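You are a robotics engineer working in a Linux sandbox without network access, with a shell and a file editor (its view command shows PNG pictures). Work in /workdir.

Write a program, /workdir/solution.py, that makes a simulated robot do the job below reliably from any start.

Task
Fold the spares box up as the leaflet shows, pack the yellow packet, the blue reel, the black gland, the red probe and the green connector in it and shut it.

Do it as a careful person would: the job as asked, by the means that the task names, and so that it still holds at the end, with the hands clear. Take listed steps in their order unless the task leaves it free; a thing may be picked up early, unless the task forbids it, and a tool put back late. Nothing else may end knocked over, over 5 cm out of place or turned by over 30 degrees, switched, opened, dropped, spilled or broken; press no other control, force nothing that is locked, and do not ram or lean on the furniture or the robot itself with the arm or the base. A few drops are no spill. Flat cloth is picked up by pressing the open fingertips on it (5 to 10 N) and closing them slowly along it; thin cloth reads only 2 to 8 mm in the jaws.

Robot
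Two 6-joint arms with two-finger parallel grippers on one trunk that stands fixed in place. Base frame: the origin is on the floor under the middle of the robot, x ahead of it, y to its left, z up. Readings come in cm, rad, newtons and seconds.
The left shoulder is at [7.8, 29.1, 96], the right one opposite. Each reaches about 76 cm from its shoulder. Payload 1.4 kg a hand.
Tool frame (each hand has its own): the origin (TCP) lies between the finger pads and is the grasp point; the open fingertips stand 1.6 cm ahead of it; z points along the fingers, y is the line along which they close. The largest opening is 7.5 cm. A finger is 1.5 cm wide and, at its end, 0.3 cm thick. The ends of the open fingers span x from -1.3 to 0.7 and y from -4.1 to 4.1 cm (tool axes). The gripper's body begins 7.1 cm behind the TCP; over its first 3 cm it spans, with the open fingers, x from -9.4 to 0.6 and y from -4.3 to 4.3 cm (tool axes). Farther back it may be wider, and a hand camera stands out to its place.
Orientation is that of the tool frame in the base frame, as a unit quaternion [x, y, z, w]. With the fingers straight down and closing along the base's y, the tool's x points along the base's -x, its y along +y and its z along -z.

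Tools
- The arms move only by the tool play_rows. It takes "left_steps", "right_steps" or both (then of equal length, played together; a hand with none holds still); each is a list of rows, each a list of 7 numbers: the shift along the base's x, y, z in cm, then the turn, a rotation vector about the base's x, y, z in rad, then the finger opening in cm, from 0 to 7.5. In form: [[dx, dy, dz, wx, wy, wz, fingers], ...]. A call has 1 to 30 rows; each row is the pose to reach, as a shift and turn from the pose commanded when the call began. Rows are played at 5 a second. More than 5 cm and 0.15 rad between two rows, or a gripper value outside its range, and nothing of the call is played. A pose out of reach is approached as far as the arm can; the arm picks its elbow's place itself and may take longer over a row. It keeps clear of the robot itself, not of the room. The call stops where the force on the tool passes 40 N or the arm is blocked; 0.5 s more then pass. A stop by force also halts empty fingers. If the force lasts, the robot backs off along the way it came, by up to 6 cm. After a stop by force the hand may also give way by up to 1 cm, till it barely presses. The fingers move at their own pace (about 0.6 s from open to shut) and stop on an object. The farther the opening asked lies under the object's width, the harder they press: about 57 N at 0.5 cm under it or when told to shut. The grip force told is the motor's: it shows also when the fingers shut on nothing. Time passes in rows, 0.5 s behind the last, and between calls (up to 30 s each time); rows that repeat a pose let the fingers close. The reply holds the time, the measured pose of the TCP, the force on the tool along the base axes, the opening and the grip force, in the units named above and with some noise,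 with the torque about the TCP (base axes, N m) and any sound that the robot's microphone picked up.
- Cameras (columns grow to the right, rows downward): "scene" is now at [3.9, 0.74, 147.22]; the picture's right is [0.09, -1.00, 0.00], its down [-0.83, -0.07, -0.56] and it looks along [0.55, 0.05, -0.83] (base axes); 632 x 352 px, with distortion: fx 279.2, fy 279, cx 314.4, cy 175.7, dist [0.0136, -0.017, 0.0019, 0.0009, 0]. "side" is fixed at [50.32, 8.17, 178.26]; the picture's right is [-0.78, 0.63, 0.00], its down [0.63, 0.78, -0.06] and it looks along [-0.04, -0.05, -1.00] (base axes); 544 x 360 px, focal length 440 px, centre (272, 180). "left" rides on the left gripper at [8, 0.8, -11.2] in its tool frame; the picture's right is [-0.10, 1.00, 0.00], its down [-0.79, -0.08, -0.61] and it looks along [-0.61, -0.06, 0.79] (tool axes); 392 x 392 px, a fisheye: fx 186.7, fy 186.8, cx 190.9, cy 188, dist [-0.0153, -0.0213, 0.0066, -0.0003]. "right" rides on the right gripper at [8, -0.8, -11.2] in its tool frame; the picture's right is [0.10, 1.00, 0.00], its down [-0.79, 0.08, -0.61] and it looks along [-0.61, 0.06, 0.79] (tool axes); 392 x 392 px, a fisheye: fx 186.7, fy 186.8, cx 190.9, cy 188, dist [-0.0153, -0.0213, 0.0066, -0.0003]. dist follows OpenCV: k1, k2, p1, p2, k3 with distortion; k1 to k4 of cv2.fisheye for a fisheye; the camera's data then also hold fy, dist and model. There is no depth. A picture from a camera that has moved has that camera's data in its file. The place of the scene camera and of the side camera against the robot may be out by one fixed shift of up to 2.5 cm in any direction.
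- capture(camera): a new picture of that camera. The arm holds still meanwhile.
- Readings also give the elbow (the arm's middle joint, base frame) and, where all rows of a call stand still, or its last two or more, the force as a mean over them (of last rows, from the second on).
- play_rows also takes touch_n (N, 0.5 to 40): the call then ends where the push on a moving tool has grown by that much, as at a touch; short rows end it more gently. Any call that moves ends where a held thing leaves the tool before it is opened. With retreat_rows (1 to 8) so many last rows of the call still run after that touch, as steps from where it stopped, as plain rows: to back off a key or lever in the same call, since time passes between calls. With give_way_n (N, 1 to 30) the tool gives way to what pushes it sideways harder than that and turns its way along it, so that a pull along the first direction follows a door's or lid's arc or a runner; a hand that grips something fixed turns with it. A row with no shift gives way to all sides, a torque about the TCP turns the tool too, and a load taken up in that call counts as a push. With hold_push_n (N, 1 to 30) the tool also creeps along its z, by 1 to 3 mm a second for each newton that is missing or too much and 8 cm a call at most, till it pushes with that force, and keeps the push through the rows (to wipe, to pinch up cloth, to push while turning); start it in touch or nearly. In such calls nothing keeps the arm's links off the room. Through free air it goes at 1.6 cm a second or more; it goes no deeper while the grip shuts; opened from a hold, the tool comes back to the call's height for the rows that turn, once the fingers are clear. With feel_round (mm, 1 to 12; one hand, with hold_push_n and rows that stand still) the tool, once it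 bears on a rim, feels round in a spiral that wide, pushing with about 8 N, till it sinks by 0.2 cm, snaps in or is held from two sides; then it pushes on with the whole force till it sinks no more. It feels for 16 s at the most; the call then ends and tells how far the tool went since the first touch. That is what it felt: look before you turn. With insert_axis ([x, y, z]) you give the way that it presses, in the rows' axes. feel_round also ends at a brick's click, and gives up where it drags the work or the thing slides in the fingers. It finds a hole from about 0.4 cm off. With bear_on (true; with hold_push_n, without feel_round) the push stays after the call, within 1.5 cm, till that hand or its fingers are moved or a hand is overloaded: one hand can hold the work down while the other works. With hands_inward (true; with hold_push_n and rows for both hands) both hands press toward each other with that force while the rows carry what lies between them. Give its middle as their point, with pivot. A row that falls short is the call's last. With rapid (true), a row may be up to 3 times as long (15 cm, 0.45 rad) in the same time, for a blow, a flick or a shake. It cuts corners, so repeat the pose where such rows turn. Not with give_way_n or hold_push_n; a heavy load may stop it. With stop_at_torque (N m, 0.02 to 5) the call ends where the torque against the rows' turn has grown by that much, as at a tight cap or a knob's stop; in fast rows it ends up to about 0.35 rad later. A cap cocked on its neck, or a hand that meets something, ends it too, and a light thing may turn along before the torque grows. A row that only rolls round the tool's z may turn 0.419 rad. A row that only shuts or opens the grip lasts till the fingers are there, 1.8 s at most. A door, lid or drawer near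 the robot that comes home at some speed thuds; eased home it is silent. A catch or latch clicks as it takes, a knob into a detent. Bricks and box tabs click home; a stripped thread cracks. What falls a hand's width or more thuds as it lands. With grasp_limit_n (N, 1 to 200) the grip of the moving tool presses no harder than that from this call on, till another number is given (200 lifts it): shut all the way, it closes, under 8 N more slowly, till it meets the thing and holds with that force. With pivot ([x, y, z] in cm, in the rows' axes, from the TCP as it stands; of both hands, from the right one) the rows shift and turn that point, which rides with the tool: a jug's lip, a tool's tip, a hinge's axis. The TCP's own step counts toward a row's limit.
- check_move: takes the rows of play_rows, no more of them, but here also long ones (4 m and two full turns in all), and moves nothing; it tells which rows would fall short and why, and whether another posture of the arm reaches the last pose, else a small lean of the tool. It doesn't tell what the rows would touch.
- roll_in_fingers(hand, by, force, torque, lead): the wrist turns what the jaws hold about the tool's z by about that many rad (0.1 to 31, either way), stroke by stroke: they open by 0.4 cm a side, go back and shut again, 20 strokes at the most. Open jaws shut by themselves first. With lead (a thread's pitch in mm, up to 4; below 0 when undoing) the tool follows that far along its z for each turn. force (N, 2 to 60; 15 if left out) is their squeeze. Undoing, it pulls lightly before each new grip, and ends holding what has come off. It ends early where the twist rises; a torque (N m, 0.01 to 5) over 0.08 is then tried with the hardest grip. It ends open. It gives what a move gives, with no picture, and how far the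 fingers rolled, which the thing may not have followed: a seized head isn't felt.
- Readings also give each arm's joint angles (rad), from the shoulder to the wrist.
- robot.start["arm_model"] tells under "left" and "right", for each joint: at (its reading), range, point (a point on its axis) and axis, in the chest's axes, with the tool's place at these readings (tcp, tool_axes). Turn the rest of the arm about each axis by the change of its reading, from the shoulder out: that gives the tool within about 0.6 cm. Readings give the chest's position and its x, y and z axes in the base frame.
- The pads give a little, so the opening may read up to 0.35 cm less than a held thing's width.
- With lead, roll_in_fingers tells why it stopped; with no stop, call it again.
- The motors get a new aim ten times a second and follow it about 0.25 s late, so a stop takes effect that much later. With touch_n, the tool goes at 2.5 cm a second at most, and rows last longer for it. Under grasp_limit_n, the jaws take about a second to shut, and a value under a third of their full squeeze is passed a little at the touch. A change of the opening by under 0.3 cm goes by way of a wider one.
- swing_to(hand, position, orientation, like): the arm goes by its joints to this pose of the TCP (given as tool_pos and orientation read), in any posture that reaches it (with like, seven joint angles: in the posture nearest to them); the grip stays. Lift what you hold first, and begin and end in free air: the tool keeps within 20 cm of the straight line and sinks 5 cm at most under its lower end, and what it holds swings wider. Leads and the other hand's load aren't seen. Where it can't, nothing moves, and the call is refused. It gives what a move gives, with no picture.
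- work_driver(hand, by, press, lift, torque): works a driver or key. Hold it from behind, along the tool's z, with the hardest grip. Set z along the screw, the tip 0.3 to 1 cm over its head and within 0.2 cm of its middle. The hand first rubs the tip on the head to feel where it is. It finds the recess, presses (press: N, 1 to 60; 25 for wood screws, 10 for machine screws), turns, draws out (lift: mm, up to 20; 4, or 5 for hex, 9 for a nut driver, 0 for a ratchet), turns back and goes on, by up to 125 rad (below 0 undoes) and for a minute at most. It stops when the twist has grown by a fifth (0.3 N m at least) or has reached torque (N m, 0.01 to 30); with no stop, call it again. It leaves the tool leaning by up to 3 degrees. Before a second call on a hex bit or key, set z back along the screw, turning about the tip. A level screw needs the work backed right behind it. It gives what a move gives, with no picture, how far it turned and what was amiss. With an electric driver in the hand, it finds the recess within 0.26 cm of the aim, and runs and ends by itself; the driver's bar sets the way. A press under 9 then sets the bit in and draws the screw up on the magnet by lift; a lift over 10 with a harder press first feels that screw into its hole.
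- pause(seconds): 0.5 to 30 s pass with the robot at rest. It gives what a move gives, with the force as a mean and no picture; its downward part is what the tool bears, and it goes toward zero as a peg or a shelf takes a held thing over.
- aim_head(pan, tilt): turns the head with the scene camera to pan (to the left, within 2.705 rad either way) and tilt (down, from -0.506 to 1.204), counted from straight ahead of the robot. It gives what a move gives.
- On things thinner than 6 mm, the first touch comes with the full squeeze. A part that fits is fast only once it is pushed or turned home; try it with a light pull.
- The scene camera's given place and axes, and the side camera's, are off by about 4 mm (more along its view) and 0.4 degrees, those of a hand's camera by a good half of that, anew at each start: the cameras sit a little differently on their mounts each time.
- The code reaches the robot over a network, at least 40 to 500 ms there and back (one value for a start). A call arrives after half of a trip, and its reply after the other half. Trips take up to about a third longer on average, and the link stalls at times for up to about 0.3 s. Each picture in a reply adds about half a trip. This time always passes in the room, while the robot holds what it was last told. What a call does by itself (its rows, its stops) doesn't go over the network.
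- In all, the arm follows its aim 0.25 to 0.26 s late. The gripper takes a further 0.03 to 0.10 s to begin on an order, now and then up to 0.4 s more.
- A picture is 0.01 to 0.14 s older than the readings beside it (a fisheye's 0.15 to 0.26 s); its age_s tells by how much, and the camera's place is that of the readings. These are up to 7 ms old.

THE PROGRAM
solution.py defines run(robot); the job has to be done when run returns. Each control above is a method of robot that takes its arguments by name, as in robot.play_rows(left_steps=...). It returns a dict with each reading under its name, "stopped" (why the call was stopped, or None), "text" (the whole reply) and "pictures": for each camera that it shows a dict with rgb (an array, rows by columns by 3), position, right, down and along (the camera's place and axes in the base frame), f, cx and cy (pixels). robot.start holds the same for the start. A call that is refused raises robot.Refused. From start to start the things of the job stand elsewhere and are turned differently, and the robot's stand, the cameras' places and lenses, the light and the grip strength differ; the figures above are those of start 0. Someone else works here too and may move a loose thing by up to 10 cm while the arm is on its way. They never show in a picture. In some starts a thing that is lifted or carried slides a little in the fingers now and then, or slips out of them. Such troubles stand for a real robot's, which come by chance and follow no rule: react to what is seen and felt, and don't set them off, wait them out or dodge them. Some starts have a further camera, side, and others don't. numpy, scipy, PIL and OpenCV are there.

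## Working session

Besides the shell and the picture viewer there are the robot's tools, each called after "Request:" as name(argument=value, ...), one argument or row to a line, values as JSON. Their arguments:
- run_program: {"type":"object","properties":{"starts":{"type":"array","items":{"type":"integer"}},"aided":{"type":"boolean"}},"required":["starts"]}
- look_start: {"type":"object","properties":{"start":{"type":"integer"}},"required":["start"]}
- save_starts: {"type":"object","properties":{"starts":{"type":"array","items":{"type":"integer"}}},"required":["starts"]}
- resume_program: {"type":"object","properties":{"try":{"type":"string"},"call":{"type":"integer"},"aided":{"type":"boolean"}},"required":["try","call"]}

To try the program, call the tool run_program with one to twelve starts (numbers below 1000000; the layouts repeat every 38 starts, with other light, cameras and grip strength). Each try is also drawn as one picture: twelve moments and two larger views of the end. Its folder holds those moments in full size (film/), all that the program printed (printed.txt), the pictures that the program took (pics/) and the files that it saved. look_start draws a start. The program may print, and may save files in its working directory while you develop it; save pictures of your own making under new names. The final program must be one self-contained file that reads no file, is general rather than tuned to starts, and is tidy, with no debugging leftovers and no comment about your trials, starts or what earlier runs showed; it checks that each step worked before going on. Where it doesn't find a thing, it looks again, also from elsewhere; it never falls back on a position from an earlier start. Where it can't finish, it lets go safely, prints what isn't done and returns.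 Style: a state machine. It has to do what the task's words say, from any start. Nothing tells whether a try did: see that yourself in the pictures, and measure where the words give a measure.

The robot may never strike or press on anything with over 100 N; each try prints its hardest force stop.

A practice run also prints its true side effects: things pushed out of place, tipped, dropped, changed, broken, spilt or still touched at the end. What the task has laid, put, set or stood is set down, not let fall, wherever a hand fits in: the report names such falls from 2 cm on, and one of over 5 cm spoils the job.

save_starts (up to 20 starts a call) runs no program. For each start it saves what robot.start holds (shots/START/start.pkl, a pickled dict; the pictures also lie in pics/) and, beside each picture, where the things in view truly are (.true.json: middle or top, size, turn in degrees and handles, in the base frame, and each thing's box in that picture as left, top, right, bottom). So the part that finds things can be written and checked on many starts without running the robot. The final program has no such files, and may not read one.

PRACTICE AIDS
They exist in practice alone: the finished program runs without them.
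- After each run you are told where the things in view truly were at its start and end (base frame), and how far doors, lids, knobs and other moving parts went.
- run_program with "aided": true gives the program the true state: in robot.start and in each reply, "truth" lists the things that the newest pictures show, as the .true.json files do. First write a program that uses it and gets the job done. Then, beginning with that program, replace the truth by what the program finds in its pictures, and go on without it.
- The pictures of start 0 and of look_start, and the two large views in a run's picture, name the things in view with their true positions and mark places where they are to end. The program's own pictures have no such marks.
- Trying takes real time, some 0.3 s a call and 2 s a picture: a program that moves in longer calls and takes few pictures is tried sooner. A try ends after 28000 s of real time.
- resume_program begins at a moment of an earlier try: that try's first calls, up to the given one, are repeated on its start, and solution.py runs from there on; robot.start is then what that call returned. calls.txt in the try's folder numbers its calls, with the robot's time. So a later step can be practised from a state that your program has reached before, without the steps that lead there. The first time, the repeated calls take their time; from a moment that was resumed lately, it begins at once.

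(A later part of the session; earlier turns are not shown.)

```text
truly, parts that move: spares box right front ear turns from 90 (shut) to 0 (open) degrees: -0 at the start, -0 to -0 on the way, 0 at the end; spares box right side turns from 90 (shut) to 0 (open) degrees: 0 at the start, 0 to 0 on the way, 0 at the end; spares box right back ear turns from 90 (shut) to 0 (open) degrees: 0 at the start, 0 to 0 on the way, 0 at the end; spares box inner wall turns from 90 (shut) to 0 (open) degrees: -0 at the start, -0 to -0 on the way, -0 at the end; spares box wall top turns from 90 (shut) to 0 (open) degrees: -0 at the start, -0 to -0 on the way, -0 at the end; spares box front wall turns from 90 (shut) to 0 (open) degrees: -0 at the start, -0 to -0 on the way, 0 at the end; spares box right lid wing turns from 90 (shut) to 0 (open) degrees: 0 at the start, 0 to 0 on the way, 0 at the end; spares box back wall turns from 90 (shut) to 0 (open) degrees: -0 at the start, -0 to 0.1 on the way, -0 at the end

start 14: the program ran to its end; ended at 1524 s after 638 calls; force stops 0; side effects: none; picture: runs/059_start14/film.png
truly, at the start (base frame, cm): spares box middle [45.1, 1.4, 72.1], turned 150.0 degrees; yellow packet middle [38.1, 34.6, 73.0], turned 33.0 degrees; spares box inside top [45.0, 1.3, 72.3], turned 150.0 degrees; blue reel middle [62.4, 20.0, 72.9], turned 6.0 degrees; black gland middle [53.9, 32.3, 73.1], turned -126.0 degrees; red probe middle [50.7, -39.0, 73.0], turned -110.0 degrees; green connector middle [65.4, -8.7, 73.0], turned 115.0 degrees; surge arrester socket middle [42.0, -58.5, 74.3], turned -83.0 degrees; spares box lid flap middle [31.1, -22.5, 72.1], turned to 0.0 degrees (shut 90.0, open 0.0); black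 plug-in fuse middle [40.0, -66.0, 73.1], turned -86.0 degrees; spares box left lid wing middle [44.6, -20.5, 72.1], turned to 0.0 degrees (shut 90.0, open 0.0); red plug-in fuse middle [40.0, -72.0, 73.1], turned -98.0 degrees; black fuse holder middle [55.0, -60.5, 75.1], turned -94.0 degrees; spares box lid middle [35.5, -14.9, 72.1], turned to -0.0 degrees (shut 90.0, open 0.0); red fuse holder middle [55.0, -66.5, 75.1], turned -85.0 degrees; spares box right lid wing middle [26.2, -9.8, 72.1], turned to 0.0 degrees (shut 90.0, open 0.0)
truly, at the end (base frame, cm): spares box middle [41.4, 1.8, 72.1], turned -178.0 degrees; yellow packet middle [38.1, 34.6, 73.0], turned 33.0 degrees; spares box inside top [41.4, 1.6, 72.3], turned -178.0 degrees; blue reel middle [62.4, 20.0, 72.9], turned 6.0 degrees; black gland middle [53.9, 32.3, 73.1], turned -126.0 degrees; red probe middle [50.7, -39.0, 73.0], turned -110.0 degrees; green connector middle [55.2, -30.5, 73.0], turned 89.0 degrees; spares box lid flap middle [42.4, -23.1, 79.3], turned to 65.4 degrees (shut 90.0, open 0.0); surge arrester socket middle [42.0, -58.5, 74.3], turned -83.0 degrees; spares box right lid wing middle [33.8, -16.7, 76.8], turned to 102.5 degrees (shut 90.0, open 0.0); black plug-in fuse middle [40.0, -66.0, 73.1], turned -86.0 degrees; spares box lid middle [42.1, -16.7, 74.9], turned to 15.1 degrees (shut 90.0, open 0.0); red plug-in fuse middle [40.0, -72.0, 73.1], turned -98.0 degrees; black fuse holder middle [55.0, -60.5, 75.1], turned -94.0 degrees
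truly, parts that move: spares box lid flap turns from 90 (shut) to 0 (open) degrees: 0 at the start, 0 to 116.4 on the way, 65.4 at the end; spares box left lid wing turns from 90 (shut) to 0 (open) degrees: 0 at the start, 0 to 172 on the way, 102.6 at the end; spares box lid turns from 90 (shut) to 0 (open) degrees: -0 at the start, -0.3 to 24.1 on the way, 15.1 at the end; spares box right lid wing turns from 90 (shut) to 0 (open) degrees: 0 at the start, 0 to 172 on the way, 102.5 at the end; spares box right front ear turns from 90 (shut) to 0 (open) degrees: -0 at the start, -27.8 to 170.4 on the way, 89.6 at the end; spares box right side turns from 90 (shut) to 0 (open) degrees: -0 at the start, -0 to 148.3 on the way, 89 at the end; spares box right back ear turns from 90 (shut) to 0 (open) degrees: 0 at the start, -27.8 to 170.5 on the way, 91.4 at the end; spares box front wall turns from 90 (shut) to 0 (open) degrees: -0 at the start, -0.2 to 90.5 on the way, 89.4 at the end

start 15: the program ran to its end; ended at 1519 s after 666 calls; force stops 0; side effects: none; picture: runs/059_start15/film.png
truly, at the start (base frame, cm): spares box middle [46.5, -10.3, 72.1], turned -29.0 degrees; yellow packet middle [43.2, 19.6, 73.0], turned -161.0 degrees; spares box inside top [46.6, -10.1, 72.3], turned -29.0 degrees; blue reel middle [34.8, 20.6, 72.9], turned -84.0 degrees; black gland middle [47.7, 27.8, 73.1], turned -148.0 degrees; red probe middle [44.7, -52.2, 73.0], turned -106.0 degrees; green connector middle [51.1, -33.5, 73.0], turned 73.0 degrees; spares box left front ear middle [31.6, -13.1, 72.1], turned to -0.0 degrees (shut 90.0, open 0.0); spares box left back ear middle [41.0, 3.9, 72.1], turned to 0.0 degrees (shut 90.0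, open 0.0); spares box left side middle [36.3, -4.6, 72.1], turned to 0.0 degrees (shut 90.0, open 0.0); spares box inner wall middle [39.0, -23.8, 72.1], turned to -0.0 degrees (shut 90.0, open 0.0); spares box wall top middle [40.4, -21.3, 72.1], turned to -0.0 degrees (shut 90.0, open 0.0); spares box front wall middle [41.8, -18.8, 72.1], turned to -0.0 degrees (shut 90.0, open 0.0); spares box left lid wing middle [46.6, 11.7, 72.1], turned to 0.0 degrees (shut 90.0, open 0.0); spares box back wall middle [51.2, -1.8, 72.1], turned to -0.0 degrees (shut 90.0, open 0.0); spares box right front ear middle [52.0, -24.5, 72.1], turned to -0.0 degrees (shut 90.0, open 0.0)
truly, at the end (base frame, cm): spares box middle [39.9, -0.8, 72.1], turned -1.0 degrees; yellow packet middle [57.5, 28.6, 73.0], turned 178.0 degrees; spares box inside top [39.9, -0.6, 72.3], turned -1.0 degrees; blue reel middle [28.8, 33.0, 72.9], turned -44.0 degrees; black gland middle [34.4, -31.2, 73.1], turned 89.0 degrees; red probe middle [44.7, -52.2, 73.0], turned -106.0 degrees; green connector middle [51.1, -33.5, 73.0], turned 73.0 degrees; spares box lid flap middle [40.1, 24.2, 79.2], turned to 63.1 degrees (shut 90.0, open 0.0); surge arrester socket middle [37.0, -63.5, 74.3], turned -83.0 degrees; spares box left lid wing middle [31.7, 17.5, 76.7], turned to 101.8 degrees (shut 90.0, open 0.0); spares box lid middle [40.0, 17.7, 74.8], turned to 15.7 degrees (shut 90.0, open 0.0); black plug-in fuse middle [35.0, -71.0, 73.1], turned -86.0 degrees; black fuse holder middle [50.0, -65.5, 75.1], turned -94.0 degrees; spares box right lid wing middle [48.8, 17.3, 76.8], turned to 86.3 degrees (shut 90.0, open 0.0)
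truly, parts that move: spares box left front ear turns from 90 (shut) to 0 (open) degrees: -0 at the start, -28.4 to 172 on the way, 89.6 at the end; spares box left back ear turns from 90 (shut) to 0 (open) degrees: 0 at the start, -28.9 to 172 on the way, 90.9 at the end; spares box left side turns from 90 (shut) to 0 (open) degrees: 0 at the start, 0 to 148.6 on the way, 88.9 at the end; spares box inner wall turns from 90 (shut) to 0 (open) degrees: -0 at the start, -0 to 114.6 on the way, 100 at the end; spares box wall top turns from 90 (shut) to 0 (open) degrees: -0 at the start, -0.1 to 80.3 on the way, 79.1 at the end; spares box front wall turns from 90 (shut) to 0 (open) degrees: -0 at the start, -0.3 to 90.5 on the way, 89.6 at the end; spares box left lid wing turns from 90 (shut) to 0 (open) degrees: 0 at the start, 0 to 171 on the way, 101.8 at the end; spares box back wall turns from 90 (shut) to 0 (open) degrees: -0 at the start, -0.2 to 4.5 on the way, 4.5 at the end

start 20: the program ran to its end; ended at 1193 s after 477 calls; force stops 0; side effects: none; picture: runs/059_start20/film.png
truly, at the start (base frame, cm): spares box middle [45.8, -5.1, 72.1], turned 177.0 degrees; yellow packet middle [66.1, 14.8, 73.0], turned -94.0 degrees; spares box inside top [45.8, -5.3, 72.3], turned 177.0 degrees; blue reel middle [38.8, 20.2, 72.9], turned -172.0 degrees; black gland middle [31.5, 15.6, 73.1], turned 74.0 degrees; red probe middle [32.6, -38.9, 73.0], turned 98.0 degrees; green connector middle [40.8, -43.1, 73.0], turned -74.0 degrees; spares box right front ear middle [34.6, 5.2, 72.1], turned to -0.0 degrees (shut 90.0, open 0.0); spares box right lid wing middle [34.3, -23.8, 72.1], turned to 0.0 degrees (shut 90.0, open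 0.0); spares box right back ear middle [33.6, -14.2, 72.1], turned to 0.0 degrees (shut 90.0, open 0.0); spares box right side middle [34.1, -4.5, 72.1], turned to 0.0 degrees (shut 90.0, open 0.0); spares box wall top middle [46.4, 7.5, 72.1], turned to -0.0 degrees (shut 90.0, open 0.0); spares box front wall middle [46.2, 4.6, 72.1], turned to -0.0 degrees (shut 90.0, open 0.0); spares box inner wall middle [46.5, 10.4, 72.1], turned to -0.0 degrees (shut 90.0, open 0.0); spares box lid middle [44.9, -24.0, 72.1], turned to -0.0 degrees (shut 90.0, open 0.0); spares box back wall middle [45.3, -14.8, 72.1], turned to -0.0 degrees (shut 90.0, open 0.0)
truly, at the end (base frame, cm): spares box middle [40.0, 0.7, 72.1], turned -179.0 degrees; yellow packet middle [52.4, 25.0, 73.0], turned -27.0 degrees; spares box inside top [40.0, 0.5, 72.3], turned -179.0 degrees; blue reel middle [57.1, 18.8, 72.9], turned 177.0 degrees; black gland middle [50.9, -42.3, 73.1], turned -14.0 degrees; red probe middle [32.6, -38.9, 73.0], turned 98.0 degrees; green connector middle [40.8, -43.1, 73.0], turned -74.0 degrees; spares box lid flap middle [40.3, -27.0, 72.2], turned to 0.1 degrees (shut 90.0, open 0.0); spares box right lid wing middle [29.6, -18.6, 72.2], turned to 0.2 degrees (shut 90.0, open 0.0); surge arrester socket middle [37.0, -68.5, 74.3], turned -83.0 degrees; spares box lid middle [40.2, -18.2, 72.2], turned to -0.1 degrees (shut 90.0, open 0.0); spares box wall top middle [39.9, 11.1, 76.5], turned to 25.8 degrees (shut 90.0, open 0.0)
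truly, parts that move: spares box right front ear turns from 90 (shut) to 0 (open) degrees: -0 at the start, -49 to 172 on the way, 89.4 at the end; spares box right lid wing turns from 90 (shut) to 0 (open) degrees: 0 at the start, 0 to 0.3 on the way, 0.2 at the end; spares box right back ear turns from 90 (shut) to 0 (open) degrees: 0 at the start, -49.3 to 172 on the way, 96.1 at the end; spares box right side turns from 90 (shut) to 0 (open) degrees: 0 at the start, 0 to 154.3 on the way, 91.1 at the end; spares box wall top turns from 90 (shut) to 0 (open) degrees: -0 at the start, -2 to 60.9 on the way, 25.8 at the end; spares box front wall turns from 90 (shut) to 0 (open) degrees: -0 at the start, -0.2 to 91 on the way, 52.1 at the end; spares box inner wall turns from 90 (shut) to 0 (open) degrees: -0 at the start, -0.9 to 122.5 on the way, 70.6 at the end; spares box lid turns from 90 (shut) to 0 (open) degrees: -0 at the start, -0.2 to 0.1 on the way, -0.1 at the end

start 21: the program ran to its end; ended at 1648 s after 783 calls; force stops 0; side effects: none; picture: runs/059_start21/film.png
truly, at the start (base frame, cm): spares box middle [40.3, -6.9, 72.1], turned -175.0 degrees; yellow packet middle [36.9, 17.1, 73.0], turned -144.0 degrees; spares box inside top [40.3, -7.0, 72.3], turned -175.0 degrees; blue reel middle [33.9, 25.4, 72.9], turned 83.0 degrees; black gland middle [29.0, 16.1, 73.1], turned 81.0 degrees; red probe middle [66.3, -35.1, 73.0], turned 118.0 degrees; green connector middle [27.7, -26.6, 73.0], turned 107.0 degrees; spares box right back ear middle [29.5, -17.6, 72.1], turned to 0.0 degrees (shut 90.0, open 0.0); spares box right lid wing middle [31.5, -27.0, 72.1], turned to 0.0 degrees (shut 90.0, open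 0.0); spares box back wall middle [41.2, -16.6, 72.1], turned to -0.0 degrees (shut 90.0, open 0.0); spares box lid middle [42.0, -25.7, 72.1], turned to -0.0 degrees (shut 90.0, open 0.0); spares box right side middle [28.6, -8.0, 72.1], turned to 0.0 degrees (shut 90.0, open 0.0); spares box lid flap middle [42.9, -34.4, 72.1], turned to 0.0 degrees (shut 90.0, open 0.0); spares box right front ear middle [27.7, 1.8, 72.1], turned to -0.0 degrees (shut 90.0, open 0.0); spares box left lid wing middle [52.7, -25.0, 72.1], turned to 0.0 degrees (shut 90.0, open 0.0); spares box left back ear middle [52.8, -15.4, 72.1], turned to 0.0 degrees (shut 90.0, open 0.0)
truly, at the end (base frame, cm): spares box middle [41.1, 1.5, 72.1], turned -178.0 degrees; yellow packet middle [53.6, 25.5, 73.0], turned 175.0 degrees; spares box inside top [41.1, 1.3, 72.3], turned -178.0 degrees; blue reel middle [35.2, -43.7, 72.9], turned -40.0 degrees; black gland middle [28.0, 28.5, 73.1], turned 157.0 degrees; red probe middle [52.3, -43.2, 73.0], turned 74.0 degrees; green connector middle [32.0, -52.4, 73.0], turned -42.0 degrees; spares box lid flap middle [42.0, -23.5, 78.9], turned to 64.7 degrees (shut 90.0, open 0.0); spares box right lid wing middle [33.5, -17.0, 76.5], turned to 102.2 degrees (shut 90.0, open 0.0); surge arrester socket middle [37.0, -68.5, 74.3], turned -83.0 degrees; spares box lid middle [41.8, -17.1, 74.6], turned to 17.2 degrees (shut 90.0, open 0.0); spares box left lid wing middle [50.0, -16.4, 76.5], turned to 102.6 degrees (shut 90.0, open 0.0)
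truly, parts that move: spares box right back ear turns from 90 (shut) to 0 (open) degrees: 0 at the start, -36.3 to 171.4 on the way, 93.1 at the end; spares box right lid wing turns from 90 (shut) to 0 (open) degrees: 0 at the start, 0 to 171.6 on the way, 102.2 at the end; spares box back wall turns from 90 (shut) to 0 (open) degrees: -0 at the start, -0.6 to 0.2 on the way, -0.1 at the end; spares box lid turns from 90 (shut) to 0 (open) degrees: -0 at the start, -0.2 to 27.9 on the way, 17.2 at the end; spares box right side turns from 90 (shut) to 0 (open) degrees: 0 at the start, 0 to 150.6 on the way, 90.6 at the end; spares box lid flap turns from 90 (shut) to 0 (open) degrees: 0 at the start, 0 to 117.4 on the way, 64.7 at the end; spares box right front ear turns from 90 (shut) to 0 (open) degrees: -0 at the start, -35.9 to 172 on the way, 89.6 at the end; spares box left lid wing turns from 90 (shut) to 0 (open) degrees: 0 at the start, 0 to 172 on the way, 102.6 at the end

start 34: the program ran to its end; ended at 1621 s after 692 calls; force stops 0; side effects: none; picture: runs/059_start34/film.png
truly, at the start (base frame, cm): spares box middle [39.2, 4.3, 72.1], turned 157.0 degrees; yellow packet middle [27.7, 38.1, 73.0], turned -69.0 degrees; spares box inside top [39.1, 4.2, 72.3], turned 157.0 degrees; blue reel middle [43.3, 30.8, 72.9], turned 96.0 degrees; black gland middle [21.2, 25.6, 73.1], turned 100.0 degrees; red probe middle [54.9, -21.6, 73.0], turned 104.0 degrees; green connector middle [40.7, -34.6, 73.0], turned 44.0 degrees; spares box inner wall middle [45.2, 18.6, 72.1], turned to -0.0 degrees (shut 90.0, open 0.0); spares box wall top middle [44.1, 15.9, 72.1], turned to -0.0 degrees (shut 90.0, open 0.0); spares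 box right front ear middle [32.2, 17.8, 72.1], turned to -0.0 degrees (shut 90.0, open 0.0); surge arrester socket middle [27.0, -53.5, 74.3], turned -83.0 degrees; spares box front wall middle [42.9, 13.3, 72.1], turned to -0.0 degrees (shut 90.0, open 0.0); black fuse holder middle [40.0, -55.5, 75.1], turned -94.0 degrees; spares box right side middle [28.4, 8.8, 72.1], turned to 0.0 degrees (shut 90.0, open 0.0); black plug-in fuse middle [25.0, -61.0, 73.1], turned -86.0 degrees; spares box left front ear middle [53.7, 8.8, 72.1], turned to -0.0 degrees (shut 90.0, open 0.0)
truly, at the end (base frame, cm): spares box middle [40.1, 0.3, 72.1], turned -178.0 degrees; yellow packet middle [27.7, 38.1, 73.0], turned -69.0 degrees; spares box inside top [40.1, 0.1, 72.3], turned -178.0 degrees; blue reel middle [43.3, 30.8, 72.9], turned 96.0 degrees; black gland middle [21.2, 25.6, 73.1], turned 100.0 degrees; red probe middle [54.4, -30.7, 73.0], turned 92.0 degrees; green connector middle [40.7, -34.6, 73.0], turned 44.0 degrees; surge arrester socket middle [27.0, -53.5, 74.3], turned -83.0 degrees; black fuse holder middle [40.0, -55.5, 75.1], turned -94.0 degrees; black plug-in fuse middle [25.0, -61.0, 73.1], turned -86.0 degrees; red fuse holder middle [40.0, -61.5, 75.1], turned -85.0 degrees; red plug-in fuse middle [25.0, -67.0, 73.1], turned -98.0 degrees; spares box lid flap middle [41.0, -27.4, 72.2], turned to 0.1 degrees (shut 90.0, open 0.0); spares box right lid wing middle [30.1, -19.3, 72.2], turned to 0.2 degrees (shut 90.0, open 0.0); spares box lid middle [40.7, -18.7, 72.2], turned to -0.1 degrees (shut 90.0, open 0.0); spares box wall top middle [39.7, 10.6, 76.5], turned to 27.8 degrees (shut 90.0, open 0.0)
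truly, parts that move: spares box inner wall turns from 90 (shut) to 0 (open) degrees: -0 at the start, -1.3 to 124.4 on the way, 69.3 at the end; spares box wall top turns from 90 (shut) to 0 (open) degrees: -0 at the start, -0.2 to 62.4 on the way, 27.8 at the end; spares box right front ear turns from 90 (shut) to 0 (open) degrees: -0 at the start, -23.4 to 172 on the way, 88.8 at the end; spares box front wall turns from 90 (shut) to 0 (open) degrees: -0 at the start, -0.2 to 90.9 on the way, 52 at the end; spares box right side turns from 90 (shut) to 0 (open) degrees: 0 at the start, 0 to 146.5 on the way, 87.2 at the end; spares box left front ear turns from 90 (shut) to 0 (open) degrees: -0 at the start, -28 to 170.9 on the way, 88.8 at the end; spares box lid flap turns from 90 (shut) to 0 (open) degrees: 0 at the start, 0 to 0.2 on the way, 0.1 at the end; spares box left lid wing turns from 90 (shut) to 0 (open) degrees: 0 at the start, 0 to 0.2 on the way, 0.2 at the end
```

```bash
cd /workdir; ls; wc -l p/*
```

```text
an1.py
an10.py
an11.py
an12.py
an13.py
an14.py
an15.py
an16.py
an2.py
an3.py
an4.py
an5.py
an6.py
an7.py
an8.py
an9.py
avg.npy
build.sh
cal
e1.py
f0.txt
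f1.txt
fake.py
fing.py
mk.sh
mt.py
mv.py
ov.py
p
pics
pr.sh
pt.py
pt2.py
pv.py
rect.py
runs
shots
snap
solution.py
src
start0
sub.py
t1.py
t2.py
t3.py
tools.py
top.txt
tr.py
trace.pkl
v
var0
vis.py
x1.py
  121 p/1_geo.py
  366 p/2_arm.py
  133 p/3_box.py
   74 p/45_parts.py
  227 p/4_see.py
   61 p/5_cal.py
  172 p/6_bench.py
  409 p/7_hands.py
  355 p/8_job.py
 1918 total
```

```bash
cd /workdir; cat f0.txt f1.txt | cut -c1-220 | head -150
```

```text
=== start 0
table 29.5 32.8 71.5 stations [12, 12] [np.int64(4), np.int64(4)]
set_aside red probe 
pick right red probe (0, 50)
put right 
      margin right 0.3 put <genexpr> carry
    at [ 53.4 -35. ]
set_aside green connector 
pick right green connector (180, 38)
put right 
    at [ 50.2 -44.1]
drag 
pinch_up left wall top 0
   <left (1, 0, 0) 3.7>
pinch_up left left side 0
   <left (1, 10, 4) 2.3>
pinch_up left right side 0
   <left (-1, -10, -4) 2.4>
push_over left left side 153 18 16
   <left (0, 18, 120) 3.1>
push_over right right side 153 18 16
   <right (-10, 18, -90) 3.0>
drag 
fold_ear right left back ear
   <right (30, 12, 0, 0) 1.5>
fold_ear right right back ear
   <right (30, 12, 0, 0) 2.4>
fold_ear left left front ear
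   <left (30, 12, 0, 0) 1.5>
fold_ear left right front ear
   <left (30, 12, 0, 0) 2.4>
roll_front
lock_front
pinch_up right left wing 0
   <right (1, 0, 0) 4.2>
pinch_up right right wing 0
   <right (-1, 20, 0) 2.0>
pinch_up right flap 0
   <right (-1, 0, 0) 4.2>
push_over right left wing 165 16 9.5
   <right (0, 18, 90) 3.4>
      margin left -0.6 <module> wings rise
push_over right right wing 165 16 9.5
   <right (0, 18, 90) 3.5>
      margin left -0.6 <module> wings rise
push_over right flap 104 20
   <right (25, 0, 90) 5.6>
      margin left -1.7 <module> wings rise
raise_lid
pick left yellow packet (180, 18)
put left 
    at [43.7  2.6]
pick left blue reel (135, 36)
put left 
    at [43.  -3.2]
pick left black gland (0, 28)
put left 
    at [36.3 -3.3]
pick right red probe (0, 18)
put right 
    at [36.4  3.1]
pick right green connector (180, 18)
put right 
    at [36.3 -0. ]
lower_lid
tuck_flap
END SHUT 958 s cpu 23
=== start 2
table 19.299999999999997 42.5 61.5 stations [11, 11] [np.int64(3), np.int64(4)]
set_aside blue reel 
pick left blue reel (90, 10)
put left 
    at [54.5 23.5]
set_aside green connector 
pick right green connector (0, 10)
put right 
    at [ 48.5 -36.5]
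drag 
pinch_up left wall top 0
   <left (1, 0, 0) 3.7>
pinch_up left left side 0
   <left (1, 10, 4) 2.3>
pinch_up left right side 0
   <left (-1, -10, -4) 2.4>
push_over left left side 153 18 16
   <left (0, 18, 120) 2.6>
push_over right right side 153 18 16
   <right (-10, 18, -90) 3.0>
drag 
fold_ear right left back ear
   <right (30, 12, 0, 0) 1.5>
fold_ear right right back ear
   <right (30, 12, 0, 0) 2.4>
fold_ear left left front ear
   <left (30, 12, 0, 0) 1.5>
fold_ear left right front ear
   <left (30, 12, 0, 0) 2.4>
roll_front
lock_front
pinch_up right left wing 0
   <right (1, 0, 0) 4.2>
pinch_up right right wing 0
   <right (-1, 20, 0) 2.0>
pinch_up right flap 0
   <right (-1, 0, 0) 4.2>
push_over right left wing 165 16 9.5
   <right (0, 18, 90) 3.4>
      margin left -0.6 <module> wings rise
push_over right right wing 165 16 9.5
   <right (0, 18, 90) 3.5>
      margin left -0.6 <module> wings rise
push_over right flap 104 20
   <right (25, 0, 90) 5.6>
      margin left -1.7 <module> wings rise
raise_lid
pick left yellow packet (0, 18)
put left 
    at [43.7  2.6]
pick left blue reel (0, 18)
put left 
    at [43.  -3.1]
pick left black gland (180, 8)
put left 
    at [36.2 -3.3]
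pick right red probe (0, 18)
put right 
    at [36.4  3.1]
pick right green connector (0, 18)
put right 
    at [36.3 -0. ]
lower_lid
tuck_flap
END SHUT 954 s cpu 19
=== start 4
table 25.0 51.5 59.0 stations [12, 12] [np.int64(4), np.int64(4)]
set_aside black gland 
pick left black gland (180, -8)
put left 
    at [41. 34.]
set_aside red probe 
pick right red probe (180, 10)
put right 
    at [ 33.5 -39.5]
drag 
pinch_up left wall top 0
   <left (1, 0, 0) 3.7>
pinch_up left left side 0
   <left (1, 10, 4) 2.3>
pinch_up left right side 0
   <left (-1, -10, -4) 2.4>
```

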